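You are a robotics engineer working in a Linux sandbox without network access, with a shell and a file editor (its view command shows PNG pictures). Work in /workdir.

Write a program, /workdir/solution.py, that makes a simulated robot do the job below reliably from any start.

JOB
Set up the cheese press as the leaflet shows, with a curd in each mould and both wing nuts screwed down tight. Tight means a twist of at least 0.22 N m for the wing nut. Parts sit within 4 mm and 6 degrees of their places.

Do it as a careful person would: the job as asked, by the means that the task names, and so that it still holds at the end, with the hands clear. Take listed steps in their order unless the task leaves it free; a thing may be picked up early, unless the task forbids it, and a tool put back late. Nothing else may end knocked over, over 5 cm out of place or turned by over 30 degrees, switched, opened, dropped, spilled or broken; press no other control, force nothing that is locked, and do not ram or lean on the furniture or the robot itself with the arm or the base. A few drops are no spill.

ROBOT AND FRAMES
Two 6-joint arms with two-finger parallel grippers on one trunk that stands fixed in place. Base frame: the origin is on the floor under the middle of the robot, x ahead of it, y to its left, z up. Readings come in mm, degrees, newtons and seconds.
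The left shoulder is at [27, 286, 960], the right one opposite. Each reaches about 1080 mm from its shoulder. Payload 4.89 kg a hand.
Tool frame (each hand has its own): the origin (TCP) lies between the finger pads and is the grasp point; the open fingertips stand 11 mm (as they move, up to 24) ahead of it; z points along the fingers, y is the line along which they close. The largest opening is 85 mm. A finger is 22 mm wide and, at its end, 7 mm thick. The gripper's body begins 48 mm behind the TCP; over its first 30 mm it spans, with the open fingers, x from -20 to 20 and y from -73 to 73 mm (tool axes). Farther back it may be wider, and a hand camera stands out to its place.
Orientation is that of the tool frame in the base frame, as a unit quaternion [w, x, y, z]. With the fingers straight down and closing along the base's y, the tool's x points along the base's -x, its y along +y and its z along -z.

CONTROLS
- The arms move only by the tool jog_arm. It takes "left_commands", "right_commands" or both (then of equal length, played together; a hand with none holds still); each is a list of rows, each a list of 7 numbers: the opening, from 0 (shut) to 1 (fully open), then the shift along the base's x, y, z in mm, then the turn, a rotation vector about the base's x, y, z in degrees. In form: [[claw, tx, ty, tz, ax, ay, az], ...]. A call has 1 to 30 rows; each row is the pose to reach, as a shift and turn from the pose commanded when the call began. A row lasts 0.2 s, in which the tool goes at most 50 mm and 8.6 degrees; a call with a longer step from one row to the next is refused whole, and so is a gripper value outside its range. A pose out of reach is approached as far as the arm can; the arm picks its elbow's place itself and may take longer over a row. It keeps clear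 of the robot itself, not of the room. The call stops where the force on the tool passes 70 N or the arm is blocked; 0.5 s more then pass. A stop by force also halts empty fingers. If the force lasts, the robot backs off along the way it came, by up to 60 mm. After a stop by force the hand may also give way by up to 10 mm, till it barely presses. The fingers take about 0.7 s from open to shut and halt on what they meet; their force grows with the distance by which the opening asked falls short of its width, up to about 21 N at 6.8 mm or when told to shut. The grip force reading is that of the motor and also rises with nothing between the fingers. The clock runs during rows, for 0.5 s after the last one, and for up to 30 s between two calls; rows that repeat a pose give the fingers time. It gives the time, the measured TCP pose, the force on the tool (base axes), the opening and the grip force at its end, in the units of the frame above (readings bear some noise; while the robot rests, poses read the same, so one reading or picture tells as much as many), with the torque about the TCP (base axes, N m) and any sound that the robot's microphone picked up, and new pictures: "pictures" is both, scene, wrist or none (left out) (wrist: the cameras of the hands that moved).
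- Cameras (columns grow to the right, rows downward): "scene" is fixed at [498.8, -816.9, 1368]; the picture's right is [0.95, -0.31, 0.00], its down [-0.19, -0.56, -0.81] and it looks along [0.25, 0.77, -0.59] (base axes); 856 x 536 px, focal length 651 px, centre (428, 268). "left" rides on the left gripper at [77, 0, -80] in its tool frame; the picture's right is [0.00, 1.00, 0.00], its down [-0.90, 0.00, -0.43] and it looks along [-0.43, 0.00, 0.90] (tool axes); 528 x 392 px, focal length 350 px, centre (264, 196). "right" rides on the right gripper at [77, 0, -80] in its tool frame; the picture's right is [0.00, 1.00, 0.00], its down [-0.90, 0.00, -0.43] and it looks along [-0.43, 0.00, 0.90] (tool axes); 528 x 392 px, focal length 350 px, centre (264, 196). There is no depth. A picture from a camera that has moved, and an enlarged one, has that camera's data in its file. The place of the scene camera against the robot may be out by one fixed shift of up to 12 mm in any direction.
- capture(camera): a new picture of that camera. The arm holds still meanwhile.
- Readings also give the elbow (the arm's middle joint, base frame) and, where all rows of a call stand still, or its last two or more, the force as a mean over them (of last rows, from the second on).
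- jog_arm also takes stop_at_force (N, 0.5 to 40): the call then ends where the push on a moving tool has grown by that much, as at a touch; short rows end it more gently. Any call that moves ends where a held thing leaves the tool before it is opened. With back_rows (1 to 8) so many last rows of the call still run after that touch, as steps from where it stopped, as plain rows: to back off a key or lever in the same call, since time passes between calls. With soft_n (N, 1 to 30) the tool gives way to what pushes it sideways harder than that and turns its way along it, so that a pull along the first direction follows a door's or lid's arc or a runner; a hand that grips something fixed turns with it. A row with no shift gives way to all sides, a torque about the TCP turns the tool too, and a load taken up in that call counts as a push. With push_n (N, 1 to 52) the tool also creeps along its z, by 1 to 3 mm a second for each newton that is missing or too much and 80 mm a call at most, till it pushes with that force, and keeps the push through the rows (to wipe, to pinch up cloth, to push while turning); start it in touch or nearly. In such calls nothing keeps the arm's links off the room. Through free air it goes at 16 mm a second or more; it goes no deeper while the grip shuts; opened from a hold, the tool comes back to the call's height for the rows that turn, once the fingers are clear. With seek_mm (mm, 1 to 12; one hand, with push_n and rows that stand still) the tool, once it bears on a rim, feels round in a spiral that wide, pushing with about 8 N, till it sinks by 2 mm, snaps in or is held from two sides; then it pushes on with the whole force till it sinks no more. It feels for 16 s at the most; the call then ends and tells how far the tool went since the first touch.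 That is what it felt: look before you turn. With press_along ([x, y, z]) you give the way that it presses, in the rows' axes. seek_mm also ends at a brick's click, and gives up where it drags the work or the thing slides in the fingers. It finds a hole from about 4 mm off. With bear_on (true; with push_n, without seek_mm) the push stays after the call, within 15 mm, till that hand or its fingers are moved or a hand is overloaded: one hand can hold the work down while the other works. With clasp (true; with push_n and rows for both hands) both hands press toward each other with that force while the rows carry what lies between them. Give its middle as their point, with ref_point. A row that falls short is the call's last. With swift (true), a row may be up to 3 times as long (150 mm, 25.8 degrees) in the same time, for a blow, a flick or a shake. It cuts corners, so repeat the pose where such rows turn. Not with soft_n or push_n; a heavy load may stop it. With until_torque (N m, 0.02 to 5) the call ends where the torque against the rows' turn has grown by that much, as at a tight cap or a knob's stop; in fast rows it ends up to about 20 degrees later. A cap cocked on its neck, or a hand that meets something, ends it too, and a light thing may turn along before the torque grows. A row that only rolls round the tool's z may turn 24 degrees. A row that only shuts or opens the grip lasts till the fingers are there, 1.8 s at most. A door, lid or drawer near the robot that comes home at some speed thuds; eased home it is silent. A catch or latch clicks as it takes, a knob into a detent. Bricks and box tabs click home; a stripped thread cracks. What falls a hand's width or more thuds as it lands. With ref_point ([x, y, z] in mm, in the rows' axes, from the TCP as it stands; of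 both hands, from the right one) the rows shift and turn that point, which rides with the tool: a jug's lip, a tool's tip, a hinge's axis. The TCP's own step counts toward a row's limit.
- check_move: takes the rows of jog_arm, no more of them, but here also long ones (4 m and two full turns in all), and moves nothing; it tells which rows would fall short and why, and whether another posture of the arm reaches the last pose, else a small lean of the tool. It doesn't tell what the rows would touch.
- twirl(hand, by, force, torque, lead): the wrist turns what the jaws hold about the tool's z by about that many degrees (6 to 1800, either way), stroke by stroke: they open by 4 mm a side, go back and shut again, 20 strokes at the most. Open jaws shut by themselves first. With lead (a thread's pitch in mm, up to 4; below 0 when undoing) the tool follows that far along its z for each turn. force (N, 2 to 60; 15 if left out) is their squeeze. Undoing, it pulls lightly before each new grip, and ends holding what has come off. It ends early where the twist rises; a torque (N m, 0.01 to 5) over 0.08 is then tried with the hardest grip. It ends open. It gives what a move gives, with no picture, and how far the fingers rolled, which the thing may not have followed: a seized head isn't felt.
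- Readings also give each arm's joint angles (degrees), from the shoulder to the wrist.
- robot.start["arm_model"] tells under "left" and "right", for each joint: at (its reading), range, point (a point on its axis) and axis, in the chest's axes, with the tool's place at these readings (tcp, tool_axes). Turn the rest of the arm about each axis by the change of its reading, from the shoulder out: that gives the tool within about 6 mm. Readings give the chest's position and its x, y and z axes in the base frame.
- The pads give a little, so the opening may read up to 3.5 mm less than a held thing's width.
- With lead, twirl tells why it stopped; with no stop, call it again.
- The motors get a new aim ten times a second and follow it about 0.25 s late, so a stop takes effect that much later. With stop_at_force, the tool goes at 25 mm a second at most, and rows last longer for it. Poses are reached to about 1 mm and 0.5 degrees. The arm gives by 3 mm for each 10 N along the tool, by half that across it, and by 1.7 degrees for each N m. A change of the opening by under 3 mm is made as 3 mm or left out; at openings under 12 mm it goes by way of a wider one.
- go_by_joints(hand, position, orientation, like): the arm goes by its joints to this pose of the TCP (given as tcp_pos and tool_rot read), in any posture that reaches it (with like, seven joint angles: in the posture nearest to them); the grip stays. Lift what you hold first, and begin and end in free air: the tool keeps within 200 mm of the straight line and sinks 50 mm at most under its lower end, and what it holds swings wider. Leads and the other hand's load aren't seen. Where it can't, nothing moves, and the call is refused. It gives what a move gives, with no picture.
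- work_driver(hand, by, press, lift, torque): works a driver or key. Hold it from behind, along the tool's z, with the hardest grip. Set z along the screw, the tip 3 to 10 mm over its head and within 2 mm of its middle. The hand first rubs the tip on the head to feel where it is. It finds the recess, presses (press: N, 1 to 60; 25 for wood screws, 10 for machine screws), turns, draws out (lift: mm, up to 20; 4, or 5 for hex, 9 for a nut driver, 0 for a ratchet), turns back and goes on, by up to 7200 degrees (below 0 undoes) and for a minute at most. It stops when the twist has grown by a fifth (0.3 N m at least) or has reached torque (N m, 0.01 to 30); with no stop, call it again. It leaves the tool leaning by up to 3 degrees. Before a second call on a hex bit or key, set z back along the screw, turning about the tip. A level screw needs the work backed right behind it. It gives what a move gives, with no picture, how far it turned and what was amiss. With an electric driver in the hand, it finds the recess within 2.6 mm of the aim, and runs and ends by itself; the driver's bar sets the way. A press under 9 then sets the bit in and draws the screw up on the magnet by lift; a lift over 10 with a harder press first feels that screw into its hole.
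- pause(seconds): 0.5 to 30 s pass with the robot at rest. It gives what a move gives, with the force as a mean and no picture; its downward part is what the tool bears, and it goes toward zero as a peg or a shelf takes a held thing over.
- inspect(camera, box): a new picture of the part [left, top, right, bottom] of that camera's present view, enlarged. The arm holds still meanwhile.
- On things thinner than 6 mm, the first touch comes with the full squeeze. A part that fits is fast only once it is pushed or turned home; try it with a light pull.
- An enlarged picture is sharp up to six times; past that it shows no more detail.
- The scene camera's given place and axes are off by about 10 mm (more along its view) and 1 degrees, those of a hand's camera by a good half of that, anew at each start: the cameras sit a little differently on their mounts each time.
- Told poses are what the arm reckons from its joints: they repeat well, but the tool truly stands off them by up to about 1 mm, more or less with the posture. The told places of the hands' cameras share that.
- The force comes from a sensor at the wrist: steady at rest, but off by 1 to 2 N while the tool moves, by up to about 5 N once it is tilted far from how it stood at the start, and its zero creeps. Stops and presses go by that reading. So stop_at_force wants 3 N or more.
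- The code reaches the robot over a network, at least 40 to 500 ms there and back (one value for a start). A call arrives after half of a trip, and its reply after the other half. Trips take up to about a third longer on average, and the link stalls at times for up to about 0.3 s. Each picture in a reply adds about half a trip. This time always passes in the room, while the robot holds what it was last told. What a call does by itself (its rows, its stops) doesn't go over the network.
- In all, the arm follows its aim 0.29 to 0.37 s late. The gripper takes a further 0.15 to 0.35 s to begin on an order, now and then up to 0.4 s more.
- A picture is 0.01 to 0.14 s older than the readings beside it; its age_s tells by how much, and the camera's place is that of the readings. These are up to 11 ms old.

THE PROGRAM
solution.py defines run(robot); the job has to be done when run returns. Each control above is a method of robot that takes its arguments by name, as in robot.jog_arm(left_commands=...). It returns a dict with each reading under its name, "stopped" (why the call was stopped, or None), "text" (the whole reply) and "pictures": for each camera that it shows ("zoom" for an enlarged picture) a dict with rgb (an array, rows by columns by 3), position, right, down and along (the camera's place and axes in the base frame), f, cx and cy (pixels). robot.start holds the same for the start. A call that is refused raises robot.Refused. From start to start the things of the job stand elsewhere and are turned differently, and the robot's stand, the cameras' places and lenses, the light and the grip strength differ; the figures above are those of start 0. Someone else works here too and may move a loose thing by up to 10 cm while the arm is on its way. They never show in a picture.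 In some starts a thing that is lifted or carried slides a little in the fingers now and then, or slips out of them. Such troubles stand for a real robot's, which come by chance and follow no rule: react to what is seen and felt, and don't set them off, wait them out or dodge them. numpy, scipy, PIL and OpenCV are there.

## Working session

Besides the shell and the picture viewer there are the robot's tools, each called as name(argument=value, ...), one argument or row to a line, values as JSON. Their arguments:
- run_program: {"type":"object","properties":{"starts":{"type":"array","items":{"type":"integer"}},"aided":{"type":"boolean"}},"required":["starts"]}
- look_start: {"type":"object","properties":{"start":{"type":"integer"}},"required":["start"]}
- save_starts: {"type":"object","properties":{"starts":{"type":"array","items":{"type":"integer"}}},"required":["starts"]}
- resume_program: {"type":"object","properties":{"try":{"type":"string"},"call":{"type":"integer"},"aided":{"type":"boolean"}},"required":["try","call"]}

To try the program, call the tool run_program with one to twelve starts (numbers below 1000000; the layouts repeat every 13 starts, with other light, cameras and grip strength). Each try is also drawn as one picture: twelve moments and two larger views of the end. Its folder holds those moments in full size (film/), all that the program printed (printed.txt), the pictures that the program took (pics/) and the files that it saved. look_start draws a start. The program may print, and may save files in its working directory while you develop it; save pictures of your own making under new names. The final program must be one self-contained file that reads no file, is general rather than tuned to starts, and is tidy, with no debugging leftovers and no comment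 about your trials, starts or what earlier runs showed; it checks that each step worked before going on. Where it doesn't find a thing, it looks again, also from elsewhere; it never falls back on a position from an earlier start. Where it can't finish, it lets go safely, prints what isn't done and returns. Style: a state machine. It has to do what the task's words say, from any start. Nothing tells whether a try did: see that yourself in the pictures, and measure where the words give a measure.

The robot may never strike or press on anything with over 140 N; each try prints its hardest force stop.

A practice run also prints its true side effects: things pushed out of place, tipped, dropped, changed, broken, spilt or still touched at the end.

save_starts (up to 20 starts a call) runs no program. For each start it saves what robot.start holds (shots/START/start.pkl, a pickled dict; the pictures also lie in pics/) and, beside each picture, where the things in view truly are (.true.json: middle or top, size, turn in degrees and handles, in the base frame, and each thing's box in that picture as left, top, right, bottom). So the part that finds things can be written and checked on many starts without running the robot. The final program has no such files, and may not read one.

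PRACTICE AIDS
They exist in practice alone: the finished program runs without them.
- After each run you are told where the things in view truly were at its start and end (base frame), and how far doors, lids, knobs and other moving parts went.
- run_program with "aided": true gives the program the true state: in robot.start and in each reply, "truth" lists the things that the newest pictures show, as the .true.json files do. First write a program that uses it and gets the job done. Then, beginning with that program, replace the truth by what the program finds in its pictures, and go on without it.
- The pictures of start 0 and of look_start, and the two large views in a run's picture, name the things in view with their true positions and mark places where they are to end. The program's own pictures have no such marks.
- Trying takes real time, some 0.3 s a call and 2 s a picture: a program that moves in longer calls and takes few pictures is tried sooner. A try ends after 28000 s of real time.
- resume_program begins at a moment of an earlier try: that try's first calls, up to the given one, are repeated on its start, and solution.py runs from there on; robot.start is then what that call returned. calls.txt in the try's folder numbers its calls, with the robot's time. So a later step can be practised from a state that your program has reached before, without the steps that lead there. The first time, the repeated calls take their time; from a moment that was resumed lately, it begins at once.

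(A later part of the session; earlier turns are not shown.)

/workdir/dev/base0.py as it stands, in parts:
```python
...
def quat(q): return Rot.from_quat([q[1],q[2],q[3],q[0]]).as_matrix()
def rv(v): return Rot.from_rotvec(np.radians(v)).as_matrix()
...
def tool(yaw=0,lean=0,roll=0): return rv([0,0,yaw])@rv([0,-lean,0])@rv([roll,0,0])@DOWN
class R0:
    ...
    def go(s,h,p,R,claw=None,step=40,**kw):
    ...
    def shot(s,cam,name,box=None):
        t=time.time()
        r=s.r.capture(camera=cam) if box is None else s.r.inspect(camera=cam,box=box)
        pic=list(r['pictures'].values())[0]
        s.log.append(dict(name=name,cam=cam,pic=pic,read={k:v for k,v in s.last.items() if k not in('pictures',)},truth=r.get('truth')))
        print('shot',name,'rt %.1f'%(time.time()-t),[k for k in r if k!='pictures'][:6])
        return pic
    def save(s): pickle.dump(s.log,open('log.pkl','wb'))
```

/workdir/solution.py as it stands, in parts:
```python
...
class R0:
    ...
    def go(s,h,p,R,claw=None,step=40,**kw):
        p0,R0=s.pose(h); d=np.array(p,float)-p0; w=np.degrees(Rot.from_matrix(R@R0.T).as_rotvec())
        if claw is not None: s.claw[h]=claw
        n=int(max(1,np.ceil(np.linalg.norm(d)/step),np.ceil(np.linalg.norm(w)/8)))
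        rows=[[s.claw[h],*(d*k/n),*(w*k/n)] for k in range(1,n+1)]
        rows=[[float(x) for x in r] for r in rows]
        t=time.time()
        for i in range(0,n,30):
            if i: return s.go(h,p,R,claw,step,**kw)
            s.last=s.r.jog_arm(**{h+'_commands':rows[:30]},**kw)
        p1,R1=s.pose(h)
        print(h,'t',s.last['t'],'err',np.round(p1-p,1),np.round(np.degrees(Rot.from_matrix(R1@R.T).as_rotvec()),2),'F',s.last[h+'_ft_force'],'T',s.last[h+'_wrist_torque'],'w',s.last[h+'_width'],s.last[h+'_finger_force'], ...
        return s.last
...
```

run_program(
  starts=[7],
  aided=true,
)

```text
start 7: the program ran to its end; ended at 19 s after 14 calls; force stops 0; side effects: none; picture: runs/003_start7/film.png
truly, at the start (base frame, mm): cheese press base middle [850.0, -13.0, 839.0], turned -90.0 degrees; whey pan middle [868.0, 401.0, 738.0], turned -173.0 degrees; cheese mould middle [841.0, 159.0, 771.0], turned -102.0 degrees; fresh curd middle [776.0, 153.0, 766.0], turned -90.0 degrees; press follower middle [732.0, 82.0, 761.0], turned -70.0 degrees; press spring middle [997.0, -162.0, 757.0], turned -19.0 degrees; cheese mould middle [852.0, 288.0, 771.0], turned 154.0 degrees; fresh curd middle [654.0, 188.0, 751.0], turned 90.0 degrees; press follower middle [934.0, 236.0, 761.0], turned -114.0 degrees; press spring middle [780.0, -169.0, 757.0], turned 123.0 degrees; wooden press bar middle [869.0, -268.0, 758.0], turned -90.0 degrees; red top bar middle [949.0, -268.0, 757.0], turned -90.0 degrees; wing nut middle [726.0, -197.0, 751.0], turned 117.0 degrees; wing nut middle [721.0, -304.0, 751.0], turned -108.0 degrees; blue work board middle [850.0, -13.0, 740.0], turned -90.0 degrees
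truly, at the end (base frame, mm): cheese press base middle [850.0, -13.0, 839.0], turned -90.0 degrees; whey pan middle [868.0, 401.0, 738.0], turned -173.0 degrees; cheese mould middle [841.0, 159.0, 771.0], turned -102.0 degrees; fresh curd middle [776.0, 153.0, 766.0], turned -90.0 degrees; press follower middle [732.0, 82.0, 761.0], turned -70.0 degrees; press spring middle [997.0, -162.0, 757.0], turned -19.0 degrees; cheese mould middle [852.0, 288.0, 771.0], turned 154.0 degrees; fresh curd middle [654.0, 188.0, 751.0], turned 90.0 degrees; press follower middle [934.0, 236.0, 761.0], turned -114.0 degrees; press spring middle [780.0, -169.0, 757.0], turned 123.0 degrees; wooden press bar middle [869.0, -268.0, 758.0], turned -90.0 degrees; red top bar middle [949.0, -268.0, 757.0], turned -90.0 degrees; wing nut middle [726.0, -197.0, 751.0], turned 117.0 degrees; blue work board middle [850.0, -13.0, 740.0], turned -90.0 degrees; cheese press leaflet middle [1136.0, 49.0, 863.0], turned -91.0 degrees
row 1: joint 3 at its end (1 is at the shoulder); short by 198.0 mm and 0.0 degrees; no clear posture reaches the last pose from here)', 'right hand would fall short': 'row 1 (row 1: joint 3 at its end (1 is at the shoulder); short by 198.0 mm and 0.0 degrees; no clear posture reaches the last pose from here)', 'truth': [{'name': 'cheese press base', 'centre': [850.0, -13.0, 839.0], 'size': [230.0, 130.0, 194.0], 'yaw': -90.0, 'tilt': 0, 'foot_top_z': [742.0, 936.0]}, {'name': 'whey pan', 'centre': [868.0, 401.0, 738.0], 'size': [126.0, 59.0, 16.0], 'yaw': -173.0, 'tilt': 0, 'foot_top_z': [730.0, 746.0]}, {'name': 'cheese mould', 'centre': [841.0, 159.0, 771.0], 'size': [51.0, 51.0, 58.0], 'yaw': -102.0, 'tilt': 0, 'foot_top_z': [742.0, 800.0]}, {'name': 'fresh curd',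 'centre': [776.0, 153.0, 766.0], 'size': [42.0, 42.0, 48.0], 'yaw': -90.0, 'tilt': 0, 'foot_top_z': [742.0, 790.0]}, {'name': 'press follower', 'centre': [732.0, 82.0, 761.0], 'size': [43.0, 43.0, 38.0], 'yaw': -70.0, 'tilt': 0, 'foot_top_z': [742.0, 780.0]}, {'name': 'press spring', 'centre': [997.0, -162.0, 757.0], 'size': [20.0, 19.0, 30.0], 'yaw': -19.0, 'tilt': 0, 'foot_top_z': [742.0, 772.0]}, {'name': 'cheese mould', 'centre': [852.0, 288.0, 771.0], 'size': [51.0, 51.0, 58.0], 'yaw': 154.0, 'tilt': 0, 'foot_top_z': [742.0, 800.0]}, {'name': 'fresh curd', 'centre': [654.0, 188.0, 751.0], 'size': [42.0, 42.0, 48.0], 'yaw': 90.0, 'tilt': 90, 'foot_top_z': [722.0, 779.0]}, {'name': 'press follower', 'centre': [934.0, 236.0, 761.0], 'size': [43.0, 43.0, 38.0], 'yaw': -114.0, 'tilt': 0, 'foot_top_z': [742.0, 780.0]}, {'name': 'press spring', 'centre': [780.0, -169.0, 757.0], 'size': [20.0, 19.0, 30.0], 'yaw': 123.0, 'tilt': 0, 'foot_top_z': [742.0, 772.0]}, {'name': 'wooden press bar', 'centre': [869.0, -268.0, 758.0], 'size': [216.0, 36.0, 14.0], 'yaw': -90.0, 'tilt': 0, 'foot_top_z': [751.0, 765.0]}, {'name': 'red top bar', 'centre': [949.0, -268.0, 757.0], 'size': [216.0, 26.0, 12.0], 'yaw': -90.0, 'tilt': 0, 'foot_top_z': [751.0, 763.0]}, {'name': 'wing nut', 'centre': [726.0, -197.0, 751.0], 'size': [42.0, 19.0, 24.0], 'yaw': 117.0, 'tilt': 90, 'foot_top_z': [742.0, 761.0]}, {'name': 'blue work board', 'centre': [850.0, -13.0, 740.0], 'size': [740.0, 300.0, 21.0], 'yaw': -90.0, 'tilt': 0, 'foot_top_z': [730.0, 751.0]}, {'name': 'cheese press leaflet', 'centre': [1136.0, 49.0, 863.0], 'size': [420.0, 193.0, 265.0], 'yaw': -91.0, 'tilt': 0, 'foot_top_z': [730.0, 995.0]}], 'pictures': {}}
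```

```bash
cd /workdir; cut -c1-330 runs/003_start7/printed.txt | head -60; ls runs/003_start7 runs/003_start7/pics; cat runs/003_start7/calls.txt | cut -c1-200
```

```text
/workdir/runs/003_start7 ['.link', 'solution.py', 'printed.txt', 'pics']
left t 5.3 err [-0.2  0.3 -0.5] [-0.11 -0.02 -0.03] F [1.8, -0.7, -0.5] T [0.07, 0.15, 0.03] w 85.1 0.0 None rt 3.1
shot leaflet rt 0.8 ['stopped', 'text', 'taken', 'truth']
shot leaflet_z rt 0.4 ['stopped', 'text', '2.18 times; it has an f, cx and cy of its own', 'truth']
left t 8.5 err [ 0.5 -0.6  0.4] [ 0.11  0.   -0.23] F [-0.1, 0.3, -0.2] T [-0.05, -0.01, -0.01] w 85.1 0.1 None rt 1.8
shot l1 rt 0.5 ['stopped', 'text', 'taken', 'truth']
left t 10.6 err [-0.1 -0.6 -0.4] [-0.1   0.1   0.12] F [-0.3, 0.1, -0.1] T [-0.01, -0.01, 0.0] w 85.1 0.2 None rt 1.2
shot l2 rt 0.6 ['stopped', 'text', 'taken', 'truth']
left t 13.4 err [-0.4  0.7  0.4] [ 0.23 -0.23  0.11] F [-0.4, 0.1, -0.4] T [0.0, -0.02, -0.01] w 85.1 0.1 None rt 1.5
right t 15.9 err [-0.1 -0.4 -0.1] [0. 0. 0.] F [0.1, -0.2, 0.9] T [0.0, 0.01, 0.0] w 85.1 0.0 None rt 1.3
shot r1 rt 0.5 ['stopped', 'text', 'taken', 'truth']
t: 15.9
left_tcp_pos: [599.6, 400.6, 1050.8]
left_tool_rot: [0.0, -0.001, 1.0, 0.003]
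left_ft_force: [-0.3, 0.3, -0.7]
left_wrist_torque: [-0.04, -0.02, -0.03]
left_width: 85.1
left_finger_force: 0.1
left_joint angles: [-12.2, 5.6, 0.0, 97.7, 103.4, 90.3, -12.1]
left_elbow: [101.9, 421.9, 1383.2]
right_tcp_pos: [759.9, -260.4, 899.9]
right_tool_rot: [0.0, 0.0, 1.0, 0.0]
right_ft_force: [0.1, -0.2, 0.9]
right_wrist_torque: [0.0, 0.01, 0.0]
right_width: 85.1
right_finger_force: 0.0
right_joint angles: [2.1, 35.8, 0.0, 78.7, 114.5, 90.0, 2.1]
right_elbow: [308.1, -404.0, 1305.0]
right joints allow a turn about the tool's z of: [170.0, -170.0]
chest position: [-0.2, 0.2, 959.8]
chest axes: [[1.0, 0.0, 0.0], [0.0, 1.0, 0.0], [0.0, 0.0, 1.0]]
right t 18.5 err [-2.3 -9.3 -3.6] [ 0.  -0.6  0. ] F [-0.5, -0.3, 0.8] T [0.04, -0.09, -0.01] w 85.1 0.0 None rt 1.3
shot r2 rt 0.4 ['stopped', 'text', 'taken', 'truth']
shot s1 rt 0.6 ['stopped', 'text', 'taken', 'truth']
{'stopped': None, 'text': 'right hand would fall short: row 1 (row 1: joint 3 at its end (1 is at the shoulder); short by 198.0 mm and 0.0 degrees; no clear posture reaches the last pose from here)', 'right hand would fall short': 'row 1 (row 1: joint 3 at its end (1 is at the shoulder); short by 198.0 mm and 0.0 degrees; no cle
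runs/003_start7:
calls.txt
film
film.png
log.pkl
pics
printed.txt
solution.py

runs/003_start7/pics:
000_left.json
000_left.png
000_right.json
000_right.png
000_scene.json
000_scene.png
003_left.json
003_left.png
004_zoom.json
004_zoom.png
006_left.json
006_left.png
009_left.json
009_left.png
013_right.json
013_right.png
015_right.json
015_right.png
016_scene.json
016_scene.png
1 5.3 s jog_arm
2 5.4 s capture
3 5.7 s inspect
4 8.5 s jog_arm
5 8.7 s capture
6 10.6 s jog_arm
7 10.7 s capture
8 13.4 s jog_arm
9 15.9 s jog_arm
10 16.1 s capture
11 18.5 s jog_arm
12 18.7 s capture
13 18.9 s capture
14 19.2 s check_move
```

```bash
cd /workdir; cat > dev/mont.py <<'EOF'
import sys
from PIL import Image, ImageDraw
def mont(files,out,cols=2,w=None):
    ims=[Image.open(f).convert('RGB') if isinstance(f,str) else Image.fromarray(f) for f in files]
    if w: ims=[i.resize((w,int(i.height*w/i.width)),Image.LANCZOS) for i in ims]
    W=max(i.width for i in ims);H=max(i.height for i in ims)
    M=Image.new('RGB',(W*cols,H*((len(ims)+cols-1)//cols)))
    for k,i in enumerate(ims):
        if isinstance(files[k],str): ImageDraw.Draw(i).text((3,3),files[k].split('/')[-1],fill=(255,0,255))
        M.paste(i,(k%cols*W,k//cols*H))
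    M.save(out)
if __name__=='__main__':
    mont(sys.argv[4:],sys.argv[1],int(sys.argv[2]),int(sys.argv[3]) or None)
EOF
P=runs/003_start7/pics; python3 dev/mont.py /tmp/m.png 3 0 $P/003_left.png $P/004_zoom.png $P/006_left.png $P/009_left.png $P/013_right.png $P/015_right.png; cat $P/004_zoom.json; cat runs/003_start7/.link
```

```text
{"position": [651.0, 60.8, 1101.2], "right": [0.002, 1.0, 0.0004], "down": [0.4925, -0.0014, 0.8704], "along": [0.8704, -0.0015, -0.4925], "f": 763.3, "cx": 446.9, "cy": 296.2, "age_s": 0.016}cat: runs/003_start7/.link: No such file or directory
```

View /tmp/m.png

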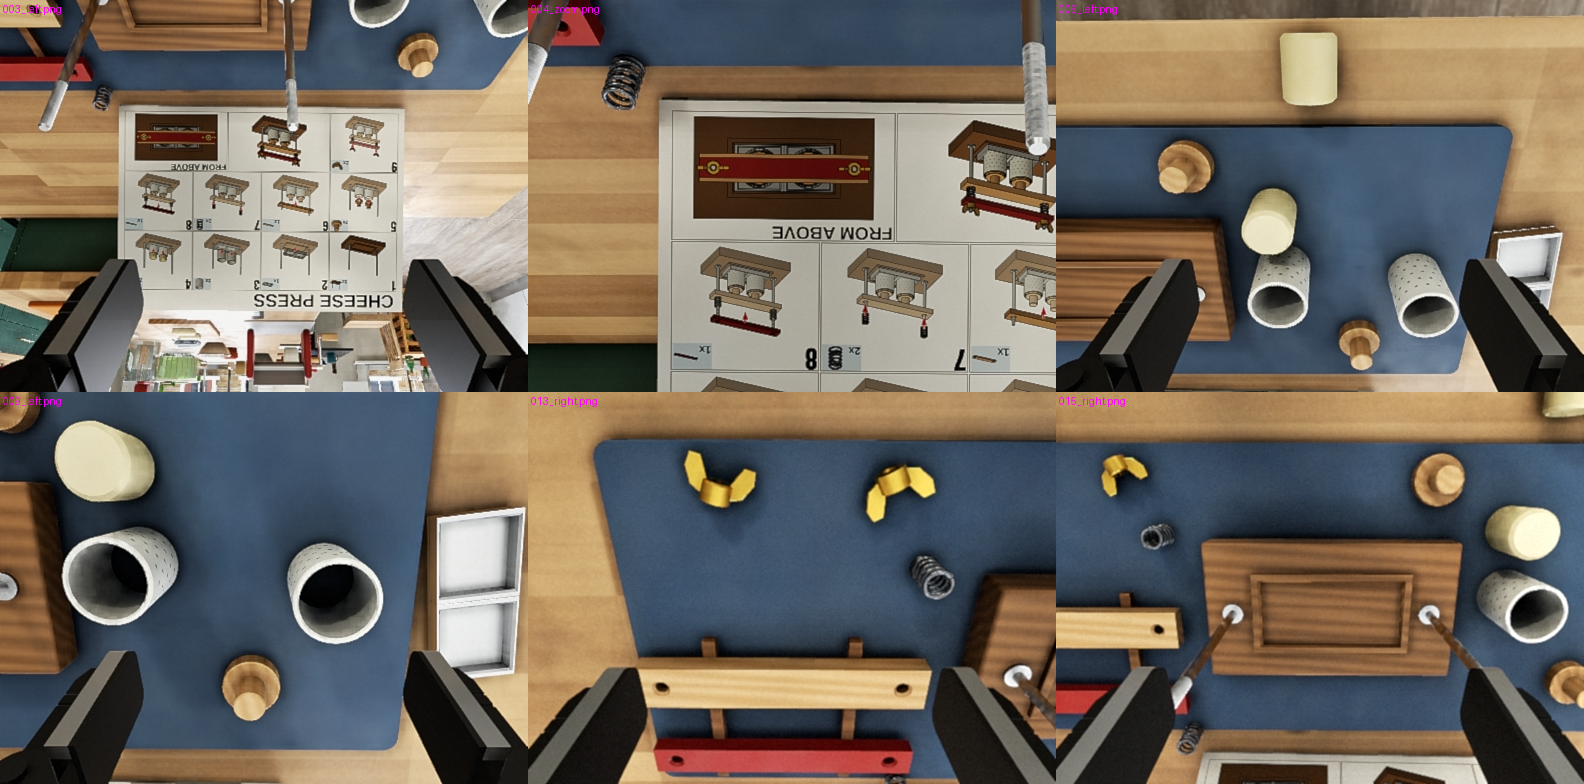

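```bash
cd /workdir/dev; cat base0.py - > ../solution.py <<'EOF'
def run(robot):
    a=R0(robot)
    sc=robot.start['pictures']['scene']
    def zoom_at(p,half,name):
        d=np.array(p)-sc['position']; z=d@sc['along']
        u=sc['cx']+sc['f']*(d@sc['right'])/z; v=sc['cy']+sc['f']*(d@sc['down'])/z
        h=half*sc['f']/z
        a.shot('scene',name,[int(max(0,u-h*1.6)),int(max(0,v-h)),int(min(856,u+h*1.6)),int(min(536,v+h))])
    # gripper outline, camera looking along tool y and x
    al=np.array(sc['along']); P=np.array([640,330,900.]); al=P+[0,0,100]-sc['position']; al/=np.linalg.norm(al)
    r=np.cross(al,[0,0,1]); r/=np.linalg.norm(r); dn=np.cross(al,r)
    a.go('left',[560,330,1000],tool(0,0))
    R=np.c_[r,np.cross(dn,r),dn]
    a.go('left',P,R); zoom_at(P-dn*110,170,'g1')
    a.go('left',P,R,claw=0.); a.go('left',P,R); zoom_at(P-dn*110,170,'g1c')
    a.shot('left','closed')
    R2=R@rv([0,0,90])
    a.go('left',P,R2); zoom_at(P-dn*110,170,'g2c')
    a.go('left',P,R2,claw=1.); a.go('left',P,R2); zoom_at(P-dn*110,170,'g2')
    a.go('left',[500,450,1050],tool(0,0))
    a.go('right',[850,-103,990],tool(0,0),claw=0.4)
    a.shot('right','post')
    a.go('right',[850,-103,925],tool(0,0),step=20)
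    a.go('right',[850,-103,925],tool(0,0),claw=0.)
    print(robot.pause(seconds=1)['right_ft_force'])
    for dz in (2,4,6,10):
        a.go('right',[850,-103,925+dz],tool(0,0))
    zoom_at([850,-13,830],150,'lift')
    a.go('right',[850,-103,925],tool(0,0))
    for d in (3,6,10,20,40):
        a.go('right',[850-d,-103,925],tool(0,0),step=5)
    a.go('right',[790,-103,925],tool(-35,0),step=3)
    zoom_at([850,-13,830],150,'drag')
    a.go('right',[790,-103,925],tool(-35,0),claw=0.5)
    a.go('right',[790,-103,1000],tool(-35,0))
    a.save()
EOF
```

```text
(no output)
```

run_program(
  starts=[7],
)

```text
start 7: the program ran to its end; ended at 43 s after 33 calls; force stops 0; side effects: none; picture: runs/004_start7/film.png
truly, at the start (base frame, mm): cheese press base middle [850.0, -13.0, 839.0], turned -90.0 degrees; whey pan middle [868.0, 401.0, 738.0], turned -173.0 degrees; cheese mould middle [841.0, 159.0, 771.0], turned -102.0 degrees; fresh curd middle [776.0, 153.0, 766.0], turned -90.0 degrees; press follower middle [732.0, 82.0, 761.0], turned -70.0 degrees; press spring middle [997.0, -162.0, 757.0], turned -19.0 degrees; cheese mould middle [852.0, 288.0, 771.0], turned 154.0 degrees; fresh curd middle [654.0, 188.0, 751.0], turned 90.0 degrees; press follower middle [934.0, 236.0, 761.0], turned -114.0 degrees; press spring middle [780.0, -169.0, 757.0], turned 123.0 degrees; wooden press bar middle [869.0, -268.0, 758.0], turned -90.0 degrees; red top bar middle [949.0, -268.0, 757.0], turned -90.0 degrees; wing nut middle [726.0, -197.0, 751.0], turned 117.0 degrees; wing nut middle [721.0, -304.0, 751.0], turned -108.0 degrees; blue work board middle [850.0, -13.0, 740.0], turned -90.0 degrees
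truly, at the end (base frame, mm): cheese press base middle [814.0, -16.0, 839.0], turned -106.0 degrees; whey pan middle [868.0, 401.0, 738.0], turned -173.0 degrees; cheese mould middle [841.0, 159.0, 771.0], turned -102.0 degrees; fresh curd middle [776.0, 153.0, 766.0], turned -90.0 degrees; press follower middle [732.0, 82.0, 761.0], turned -70.0 degrees; press spring middle [997.0, -162.0, 757.0], turned -19.0 degrees; cheese mould middle [852.0, 288.0, 771.0], turned 154.0 degrees; fresh curd middle [654.0, 188.0, 751.0], turned 90.0 degrees; press follower middle [934.0, 236.0, 761.0], turned -114.0 degrees; press spring middle [780.0, -169.0, 757.0], turned 123.0 degrees; wooden press bar middle [869.0, -268.0, 758.0], turned -90.0 degrees; red top bar middle [949.0, -268.0, 757.0], turned -90.0 degrees; wing nut middle [724.0, -194.0, 751.0], turned 117.0 degrees; wing nut middle [723.0, -300.0, 751.0], turned -108.0 degrees; blue work board middle [850.0, -12.0, 740.0], turned -90.0 degrees; cheese press leaflet middle [1136.0, 49.0, 863.0], turned -91.0 degrees
 -0.6, -1.2] T [0.17, 0.15, 0.01] w 85.1 0.0 None rt 0.9
left t 14.4 err [0.1 0.  0. ] [ 0.11 -0.41  0.23] F [0.7, -0.4, -1.1] T [0.15, 0.17, -0.01] w 85.1 0.0 None rt 0.7
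shot g2 rt 0.6 ['stopped', 'text', '1.82 times; it has an f, cx and cy of its own']
left t 17.6 err [-0.8  0.3 -0.7] [-0.23 -0.23 -0.11] F [-0.4, -0.1, -0.4] T [0.03, -0.03, -0.03] w 85.1 0.1 None rt 1.5
right t 19.9 err [-0.6  0.1  0.6] [-0.23 -0.34 -0.11] F [-0.8, -0.6, 0.4] T [0.1, -0.13, 0.0] w 33.7 0.1 None rt 1.1
shot post rt 0.5 ['stopped', 'text', 'taken']
right t 21.7 err [ 0.8 -0.2 -0.7] [ 0.23  0.46 -0.11] F [-0.6, -0.2, 0.7] T [0.0, -0.1, 0.01] w 33.7 0.0 None rt 0.8
right t 23.4 err [-0.2 -0.2  0. ] [ 0.   -0.11  0.34] F [-1.4, -0.5, 0.7] T [-0.04, -0.05, 0.02] w 7.6 35.7 None rt 1.9
[-0.9, -0.4, 0.8]
right t 26.1 err [-0.2 -0.2 -1.9] [ 0.    0.   -0.11] F [-0.4, 0.4, -3.7] T [-0.04, 0.0, 0.06] w 7.6 36.1 None rt 2.0
right t 27.1 err [0.1 0.1 0. ] [-0.46  0.   -0.23] F [-0.2, -0.1, -6.4] T [-0.26, -0.03, -0.02] w 7.6 35.3 None rt 1.8
right t 28.1 err [-0.4  0.7 -0.5] [-0.46 -0.23  0.34] F [-0.7, -0.5, -7.1] T [-0.58, -0.1, -0.02] w 7.6 35.9 None rt 2.1
right t 29.2 err [ 1.  -0.5  1. ] [ 0.11  0.34 -0.23] F [-0.6, 0.4, -7.3] T [-0.67, -0.05, 0.01] w 7.6 35.8 None rt 1.7
shot lift rt 0.8 ['stopped', 'text', '2.95 times; it has an f, cx and cy of its own']
right t 30.5 err [-0.8 -0.4  1. ] [ 0.69 -0.34  0.34] F [-0.2, 0.3, -7.4] T [-0.74, -0.02, 0.01] w 7.6 35.9 None rt 1.5
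right t 31.5 err [0.3 0.4 0.8] [ 0.46  0.   -0.34] F [-0.2, -1.1, -5.4] T [-0.32, -0.1, -0.01] w 7.6 36.0 None rt 2.4
right t 32.6 err [0.6 0.3 0.4] [0.34 0.   0.23] F [0.5, 0.0, -4.9] T [-0.06, 0.0, -0.06] w 7.6 35.6 None rt 2.3
right t 33.6 err [-0.4 -0.6  0.1] [ 0.34  0.   -0.34] F [-0.1, -1.6, -3.8] T [0.06, -0.06, -0.05] w 7.6 35.6 None rt 2.4
right t 34.9 err [ 0.2  0.1 -0.1] [0.11 0.23 0.23] F [0.4, 0.1, -2.4] T [0.11, -0.1, 0.03] w 7.6 36.1 None rt 2.7
right t 36.7 err [-0.2 -0.3  0.3] [0.   0.34 0.23] F [0.3, -1.1, -2.3] T [0.05, -0.07, 0.02] w 7.6 35.8 None rt 3.4
right t 38.9 err [-0.3  0.7  0.4] [ 0.1   0.33 -0.02] F [0.3, 0.6, -2.6] T [0.0, -0.04, 0.1] w 7.6 35.4 None rt 4.0
shot drag rt 0.8 ['stopped', 'text', '2.95 times; it has an f, cx and cy of its own']
right t 41.7 err [ 0.   0.4 -1.6] [-1.2   0.02 -0.17] F [-0.5, -0.5, 0.1] T [0.04, -0.09, 0.01] w 43.2 0.0 None rt 2.6
right t 42.9 err [ 0.2 -0.8 -0.2] [-0.14 -0.07 -0.17] F [-0.5, 0.0, 0.2] T [-0.01, -0.06, -0.02] w 43.2 0.0 None rt 0.6
```

```bash
cd /workdir; cat > /tmp/a.py <<'EOF'
import pickle,sys,numpy as np,cv2
sys.path.insert(0,'dev')
from base0 import *
from mont import mont
L=pickle.load(open('runs/004_start7/log.pkl','rb'))
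ims=[]
for e in L:
    p=e['pic']; im=p['rgb'].copy()
    if e['name'].startswith('g'):
        im=(255*(im/255.)**0.55).astype(np.uint8)
        P=np.array(e['read']['left_tcp_pos']);R=quat(e['read']['left_tool_rot'])
        def pr(x):
            d=P+R@np.array(x)-p['position'];z=d@p['along']
            return int(p['cx']+p['f']*(d@p['right'])/z),int(p['cy']+p['f']*(d@p['down'])/z)
        ax=np.array([1,0,0]) if '1' in e['name'] else np.array([0,1,0])
        for z in range(0,-251,-50):
            cv2.line(im,pr(ax*-100+[0,0,z]),pr(ax*100+[0,0,z]),(255,0,0),1)
        for x in range(-100,101,50):
            cv2.line(im,pr(ax*x+[0,0,25]),pr(ax*x+[0,0,-250]),(255,0,0),1)
        im=im[:,200:680]
    ims.append(im)
mont([ims[i] for i in (0,1,3,4)],'/tmp/m.png',4)
mont([ims[i] for i in (2,5,6,7)],'/tmp/m2.png',4,w=450)
EOF
python3 /tmp/a.py
```

```text
(no output)
```

View /tmp/m.png

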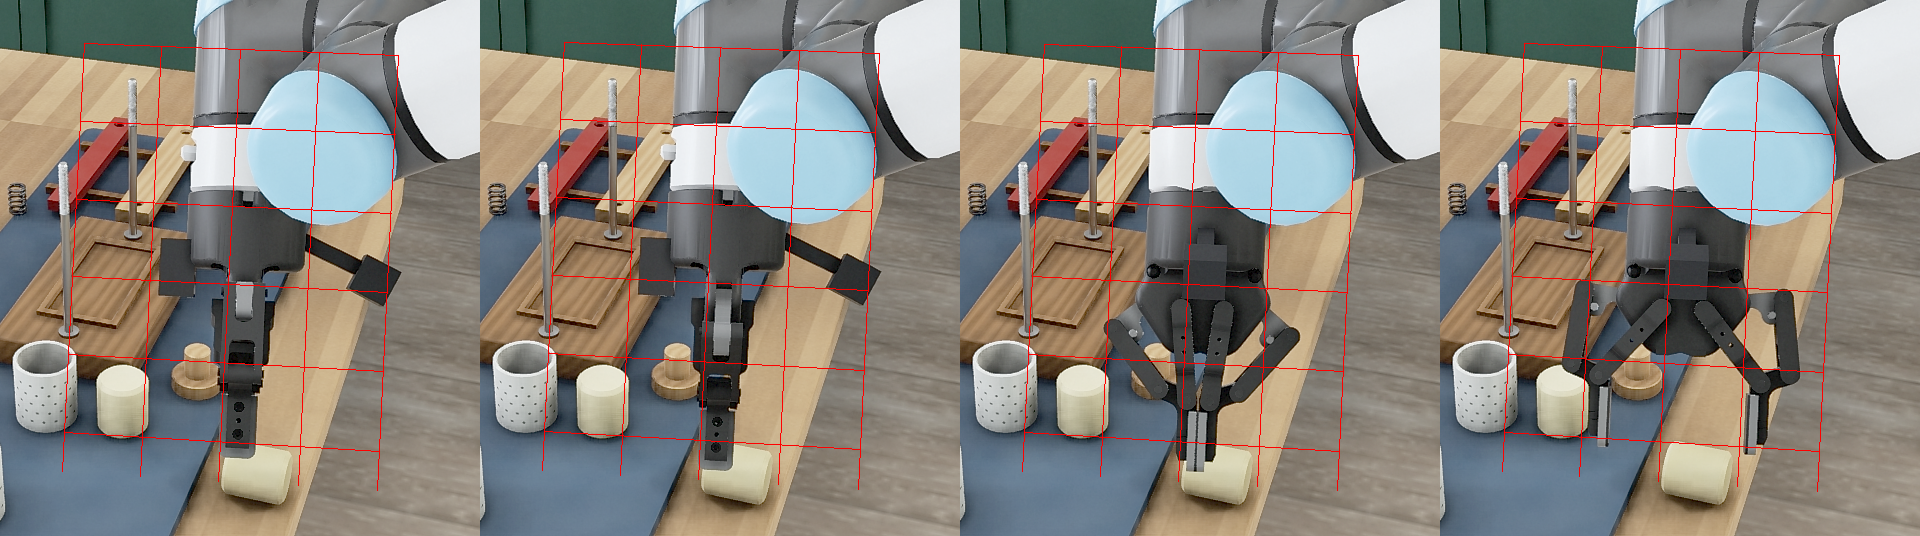

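View /tmp/m2.png

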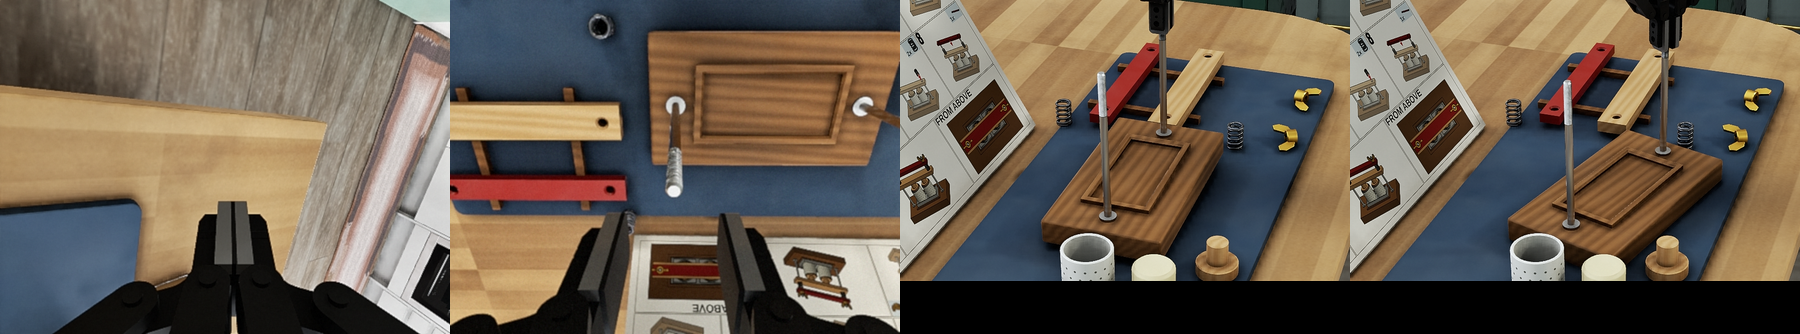

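```bash
cd /workdir/dev; cat > a_geom.py <<'EOF'
import cv2
import numpy as np
from scipy import ndimage
from scipy.spatial.transform import Rotation

# ---------------------------------------------------------------- geometry
# Lengths are mm and angles degrees. A pose is a 4 x 4 matrix.

X, Y, Z = np.eye(3)
DOWN = np.diag([-1.0, 1.0, -1.0])


def unit(v):
    v = np.asarray(v, float)
    return v / np.maximum(np.linalg.norm(v, axis=-1, keepdims=True), 1e-9)


def turn(vector):
    """Rotation matrix (or matrices) of a rotation vector."""
    return Rotation.from_rotvec(np.array(vector, float), degrees=True).as_matrix()


def turn_vector(matrix):
    return Rotation.from_matrix(matrix).as_rotvec(degrees=True)


def pose(rotation=np.eye(3), position=(0, 0, 0)):
    rotation, position = np.asarray(rotation, float), np.asarray(position, float)
    out = np.zeros(np.broadcast_shapes(rotation.shape[:-2], position.shape[:-1]) + (4, 4))
    out[..., :3, :3], out[..., :3, 3], out[..., 3, 3] = rotation, position, 1
    return out


def flat_pose(x, y, z, yaw=0.0):
    return pose(turn(yaw * Z), (x, y, z))


def inverse(p):
    back = np.swapaxes(p[..., :3, :3], -1, -2)
    return pose(back, -(back @ p[..., :3, 3:])[..., 0])


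def apply(p, points):
    """Points (n x 3) carried by one pose or by each of several."""
    points = np.asarray(points, float)
    if points.ndim == 1:
        return p[..., :3, :3] @ points + p[..., :3, 3]
    return points @ np.swapaxes(p[..., :3, :3], -1, -2) + p[..., None, :3, 3]


def shifted(p, shift):
    return pose(p[..., :3, :3], p[..., :3, 3] + shift)


def turned_about(p, vector, point):
    r = turn(vector)
    return pose(r, point - r @ point) @ p


def shortest_turn(a, b):
    """Rotation vector that takes direction a to direction b."""
    axis = np.cross(a, b)
    angle = np.degrees(np.arctan2(np.linalg.norm(axis, axis=-1), np.sum(a * b, -1)))
    return unit(axis) * angle[..., None]


def heading(v):
    return np.degrees(np.arctan2(v[..., 1], v[..., 0]))


def bearing(angle):
    a = np.radians(angle)
    return np.stack([np.cos(a), np.sin(a), np.zeros_like(a)], -1)


def wrap(angle, period=360.0):
    return (angle + period / 2) % period - period / 2


def tilt(p):
    return np.degrees(np.arccos(np.clip(p[..., 2, 2], -1, 1)))


def apart(a, b):
    """Level distance between two poses."""
    return np.linalg.norm(a[..., :2, 3] - b[..., :2, 3], axis=-1)


def hand_pose(position, yaw=0.0, lean=(0, 0, 0)):
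    """Tool pose with the fingers down, turned by yaw, then tipped by the rotation vector lean."""
    return pose(turn(lean) @ turn(np.multiply.outer(yaw, Z)) @ DOWN, position)


class Kinematics:
    """Closed-form inverse kinematics of one arm, elbow up and wrist forward."""

    def __init__(self, start, side):
        model = start["arm_model"][side]
        axes = np.array(start["chest axes"])
        points = np.array(model["point"]) @ axes + start["chest position"]
        tcp = np.array(model["tcp"]) @ axes + start["chest position"]
        across = np.array(model["axis"][1]) @ axes
        forward = unit(np.array(model["axis"][5]) @ axes)
        in_plane = lambda v: np.linalg.norm(v - (v @ across) * across)
        self.root = points[0]
        self.upper, self.fore = in_plane(points[3] - points[1]), in_plane(points[4] - points[3])
        self.offset = (points[5] - self.root) @ across
        self.wrist = abs((points[6] - points[5]) @ forward)
        self.hand = np.linalg.norm(tcp - points[5] - ((tcp - points[5]) @ forward) * forward)

    def solve(self, tools):
        """Reach to spare (mm, below 0 where it fails), wrist roll, and points along the arm."""
        along = tools[..., :3, 2]
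        wrist = tools[..., :3, 3] - self.hand * along - self.root
        radius = np.maximum(np.hypot(wrist[..., 0], wrist[..., 1]), abs(self.offset) + 1)
        out = bearing(heading(wrist) - np.degrees(np.arcsin(self.offset / radius)))
        across = np.cross(Z, out)
        pivot = unit(np.cross(along, across))
        bend = wrist - self.wrist * pivot
        knuckle = bend - self.offset * across
        span = np.linalg.norm(knuckle, axis=-1)
        roll = np.degrees(np.arctan2(np.sum(tools[..., :3, 1] * pivot, -1), -np.sum(tools[..., :3, 0] * pivot, -1)))
        spare = np.minimum(self.upper + self.fore - span, span - 250)
        spare = np.minimum(spare, 300 * (0.88 - np.abs(np.sum(along * across, -1))))
        spare = np.minimum(spare, 3 * (165 - np.abs(roll)))
        line = unit(knuckle)
        near = np.clip((span ** 2 + self.upper ** 2 - self.fore ** 2) / (2 * span), 0, self.upper)[..., None]
        elbow = near * line + np.sqrt(self.upper ** 2 - near ** 2) * np.cross(line, across)
        links = [wrist, (wrist + bend) / 2, bend, (bend + knuckle) / 2, knuckle,
                 0.75 * knuckle + 0.25 * elbow, 0.5 * knuckle + 0.5 * elbow]
        return spare, roll, np.stack(links, -2) + self.root

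    def spare(self, tools):
        return self.solve(tools)[0]

    def lean_and_yaw(self, tool):
        """The arguments of hand_pose for a tool pose, the yaw unwrapped as the wrist has to turn."""
        lean = shortest_turn(-Z, tool[:3, 2])
        yaw = heading(-(turn(-lean) @ tool[:3, 0]))
        roll = self.solve(tool)[1]
        straight = heading(tool[:3, 3] - self.root) - roll
        return lean, straight + wrap(yaw - straight)

    def between(self, a, b, step=40.0, angle=7.5):
        """Poses from a (left out) to b, the wrist turning the way that its range allows."""
        (lean_a, yaw_a), (lean_b, yaw_b) = self.lean_and_yaw(a), self.lean_and_yaw(b)
        swing = np.hypot(1.1 * np.linalg.norm(lean_b - lean_a), abs(yaw_b - yaw_a) + 0.35 * np.linalg.norm(lean_b - lean_a))
        count = int(np.ceil(max(np.linalg.norm(b[:3, 3] - a[:3, 3]) / step, swing / angle, 1)))
        s = np.arange(1, count + 1)[:, None] / count
        return hand_pose(a[:3, 3] + s * (b[:3, 3] - a[:3, 3]), yaw_a + s[:, 0] * (yaw_b - yaw_a),
                         lean_a + s * (lean_b - lean_a))
EOF
cat > /tmp/a.py <<'EOF'
import sys,pickle
sys.path.insert(0,'/workdir/dev')
from a_geom import *
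L=pickle.load(open('/workdir/runs/004_start7/log.pkl','rb'))+pickle.load(open('/workdir/runs/003_start7/log.pkl','rb'))
st=pickle.load(open('/workdir/shots/7/start.pkl','rb'))
for h in('left','right'):
    k=Kinematics(st,h); print(vars(k))
    for e in L:
        r=e['read'];q=r[h+'_tool_rot']
        T=pose(Rotation.from_quat(q[1:]+q[:1]).as_matrix(),r[h+'_tcp_pos'])
        sp,roll,links=k.solve(T); lean,yaw=k.lean_and_yaw(T)
        print(h,np.round([sp,roll,yaw],1),r[h+'_joint angles'],np.round(2*links[-1]-links[4]),r[h+'_elbow'],np.abs(hand_pose(T[:3,3],yaw,lean)-T).max()<1e-6)
EOF
python3 /tmp/a.py | awk '!s[$0]++' | cut -c1-200 | head -24
```

```text
{'root': array([ 59.8, 420.2, 959.8]), 'upper': np.float64(424.98673212021276), 'fore': np.float64(392.03932132443805), 'offset': np.float64(-133.97825999999998), 'wrist': np.float64(100.0030220495611
left [112.1 -24.2  13. ] [7.7, 28.5, 0.0, 93.6, 109.4, 120.4, 24.1] [ 261.  393. 1333.] [259.9, 386.0, 1334.0] True
left [112.7 -24.2  13. ] [7.7, 28.4, 0.0, 93.5, 109.3, 120.3, 24.1] [ 260.  393. 1334.] [259.2, 386.1, 1334.0] True
left [111.9  66.  -77.2] [7.7, 28.6, 0.0, 93.5, 109.3, 120.5, -65.9] [ 261.  393. 1333.] [260.2, 385.9, 1332.9] True
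left [111.7  65.4 -76.6] [7.7, 28.5, 0.0, 93.6, 109.4, 120.6, -65.4] [ 261.  393. 1333.] [260.2, 385.9, 1332.9] True
left [ 2.10e+02  2.19e+01 -2.00e-01] [-21.7, -8.4, 0.0, 111.6, 103.2, 89.9, -21.9] [   2.  397. 1380.] [5.0, 390.2, 1380.1] True
left [ 2.101e+02  2.190e+01 -2.000e-01] [-21.7, -8.4, 0.0, 111.6, 103.2, 89.8, -21.9] [   2.  397. 1380.] [5.0, 390.2, 1380.1] True
left [190.  -17.5  -0. ] [21.0, 27.1, 0.0, 80.0, 140.3, 101.8, 17.5] [ 241.  350. 1338.] [238.1, 344.0, 1338.1] True
left [ 2.065e+02 -7.400e+00 -2.000e-01] [7.6, 28.0, 0.0, 83.4, 111.3, 90.1, 7.5] [ 257.  394. 1335.] [257.0, 387.2, 1335.0] True
left [51.  -2.6  0.1] [2.5, 55.6, 0.0, 40.8, 86.4, 89.5, 2.5] [ 411.  405. 1199.] [410.1, 398.0, 1199.8] True
left [2.622e+02 1.200e+01 1.000e-01] [-12.2, 5.6, 0.0, 97.7, 103.4, 90.3, -12.1] [ 101.  429. 1383.] [101.9, 421.9, 1383.2] True
left [2.622e+02 1.200e+01 1.000e-01] [-12.2, 5.6, 0.0, 97.7, 103.4, 90.3, -12.0] [ 101.  429. 1383.] [101.9, 421.9, 1383.2] True
{'root': array([  59.8, -419.8,  959.8]), 'upper': np.float64(425.00539066301434), 'fore': np.float64(392.0071153975233), 'offset': np.float64(134.00380000000004), 'wrist': np.float64(99.9207579121964
right [190.   -4.6  -0. ] [-4.6, 25.0, 0.0, 79.8, 104.9, 90.0, -4.6] [ 239. -434. 1345.] [240.1, -427.0, 1344.8] True
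right [189.8  -4.6   0. ] [-4.6, 25.0, 0.0, 79.8, 104.9, 90.0, -4.6] [ 239. -434. 1345.] [240.1, -427.0, 1344.8] True
right [29.1 13.  -0.1] [12.9, 55.1, 0.0, 30.7, 86.0, 90.3, 13.0] [ 399. -342. 1203.] [398.1, -334.9, 1203.0] True
right [42.7 12.9 -0.2] [12.7, 55.6, 0.0, 37.4, 92.7, 89.9, 12.9] [ 402. -343. 1199.] [401.1, -336.0, 1200.2] True
right [100.3  48.8 -35. ] [13.8, 45.6, 0.0, 57.5, 102.8, 89.9, 48.8] [ 355. -347. 1257.] [353.1, -341.0, 1256.9] True
right [189.7  -4.6   0. ] [-4.5, 25.0, 0.0, 79.8, 104.9, 90.0, -4.6] [ 239. -434. 1345.] [240.1, -427.0, 1344.8] True
right [184.7   2.1  -0. ] [2.1, 35.8, 0.0, 78.7, 114.5, 90.0, 2.1] [ 308. -411. 1304.] [308.1, -404.0, 1305.0] True
right [-0.6 18.   0. ] [18.3, 68.6, 0.0, 1.1, 60.8, 87.0, 18.1] [ 437. -295. 1111.] [434.0, -289.1, 1115.0] True
```

```bash
cd /workdir/dev; df -h /workdir | tail -1; cat > x_rec.py <<'EOF'


import pickle
class Rec:
    """dev harness"""
    def __init__(s, robot):
        s.r = robot; s.last = robot.start; s.claw = {'left': 1., 'right': 1.}; s.log = []
        s.kin = {h: Kinematics(robot.start, h) for h in s.claw}
        s.truth = list(robot.start.get('truth', []))
    def tool(s, h):
        q = s.last[h + '_tool_rot']
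        return pose(Rotation.from_quat(q[1:] + q[:1]).as_matrix(), s.last[h + '_tcp_pos'])
    def go(s, h, T, claw=None, step=45, hold=0, quiet=False, **kw):
        if claw is not None: s.claw[h] = claw
        path = s.kin[h].between(s.tool(h), T, step)
        path = np.concatenate([path] + [path[-1:]] * hold)
        for i in range(0, len(path), 20):
            a = s.tool(h)
            rows = [[float(s.claw[h]), *map(float, p[:3, 3] - a[:3, 3]), *map(float, turn_vector(p[:3, :3] @ a[:3, :3].T))] for p in path[i:i + 20]]
            s.last = s.r.jog_arm(**{h + '_commands': rows}, **kw)
            if s.last['stopped']: break
        a = s.tool(h); L = s.last
        if not quiet or L['stopped']: print(h, 't', L['t'], 'at', a[:3, 3], 'err', np.round(a[:3, 3] - T[:3, 3], 1), np.round(turn_vector(a[:3, :3] @ T[:3, :3].T), 1), 'F', L[h + '_ft_force'], 'T', L[h + '_wrist_torque'], 'w', L[h + '_width'], L[h + '_finger_force'], L['stopped'], [l for l in L['text'].split('\n') if not l.startswith(('left', 'right', 't:', 'chest'))])
        return L
    def shot(s, cam, name, box=None):
        r = s.r.capture(camera=cam) if box is None else s.r.inspect(camera=cam, box=[int(b) for b in box])
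        pic = dict(list(r['pictures'].values())[0]); out = dict(pic)
        pic['rgb'] = cv2.imencode('.png', pic['rgb'])[1].tobytes()
        for t in r.get('truth', []):
            s.truth = [u for u in s.truth if not (u['name'] == t['name'] and np.linalg.norm(np.subtract(u['centre'], t['centre'])) < 15)] + [t]
        s.log.append(dict(name=name, cam=cam, pic=pic, read={k: v for k, v in s.last.items() if k not in ('pictures', 'truth', 'arm_model')}, truth=r.get('truth')))
        return out
    def zoom(s, cam, name, p, half, pic=None):
        if cam == 'scene': c = s.r.start['pictures']['scene']
        else:
            T = s.tool(cam); c = dict(position=apply(T, [77, 0, -80]), right=T[:3, 1], down=T[:3, :3] @ [-.903, 0, -.4295], along=T[:3, :3] @ [-.4295, 0, .903], f=350.5, cx=264, cy=196)
        d = np.array(p) - c['position']; z = d @ c['along']
        u = c['cx'] + c['f'] * (d @ c['right']) / z; v = c['cy'] + c['f'] * (d @ c['down']) / z; h = half * c['f'] / z
        return s.shot(cam, name, [max(0, u - h), max(0, v - h), min(2 * c['cx'], u + h), min(2 * c['cy'], v + h)])
    def look(s, h, target, yaw, dist, lean=(0, 0, 0)):
        T = hand_pose([0, 0, 0], yaw, lean)
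        T[:3, 3] = np.array(target) - T[:3, :3] @ (np.array([77, 0, -80]) + dist * np.array([-.4295, 0, .903]))
        return T
    def save(s):
        st = {k: v for k, v in s.r.start.items() if k != 'pictures'}
        pickle.dump(dict(log=s.log, truth=s.truth, start=st), open('log.pkl', 'wb'))
EOF
cat a_geom.py x_rec.py - > ../solution.py <<'EOF'
def run(robot):
    a=Rec(robot)
    park={'left':hand_pose([420,430,1080]),'right':hand_pose([420,-430,1080])}
    a.go('right',park['right'],quiet=True)
    for h,s in (('left',1),('right',-1)):
        for k,(x,y,yaw) in enumerate([(780,300,0),(800,300,-85),(800,260,70),(790,40,50),(790,20,0),(800,-20,-80)]):
            T=a.look(h,[x,s*y,742],s*yaw,400)
            a.go(h,T,quiet=True,hold=1); a.shot(h,'survey%d'%k)
        base=[t for t in a.truth if t['name']=='cheese press base'][0]
        c=np.array(base['centre'][:2]+[790])
        for yaw in (-100,-40,25):
            T=a.look(h,c,s*yaw,315)
            if a.kin[h].spare(T)>5:
                a.go(h,T,quiet=True,hold=1); a.shot(h,'base')
        a.go(h,park[h],quiet=True)
    a.save()
EOF
```

```text
/dev/vda        252G  1.5G   80G   2% /
```

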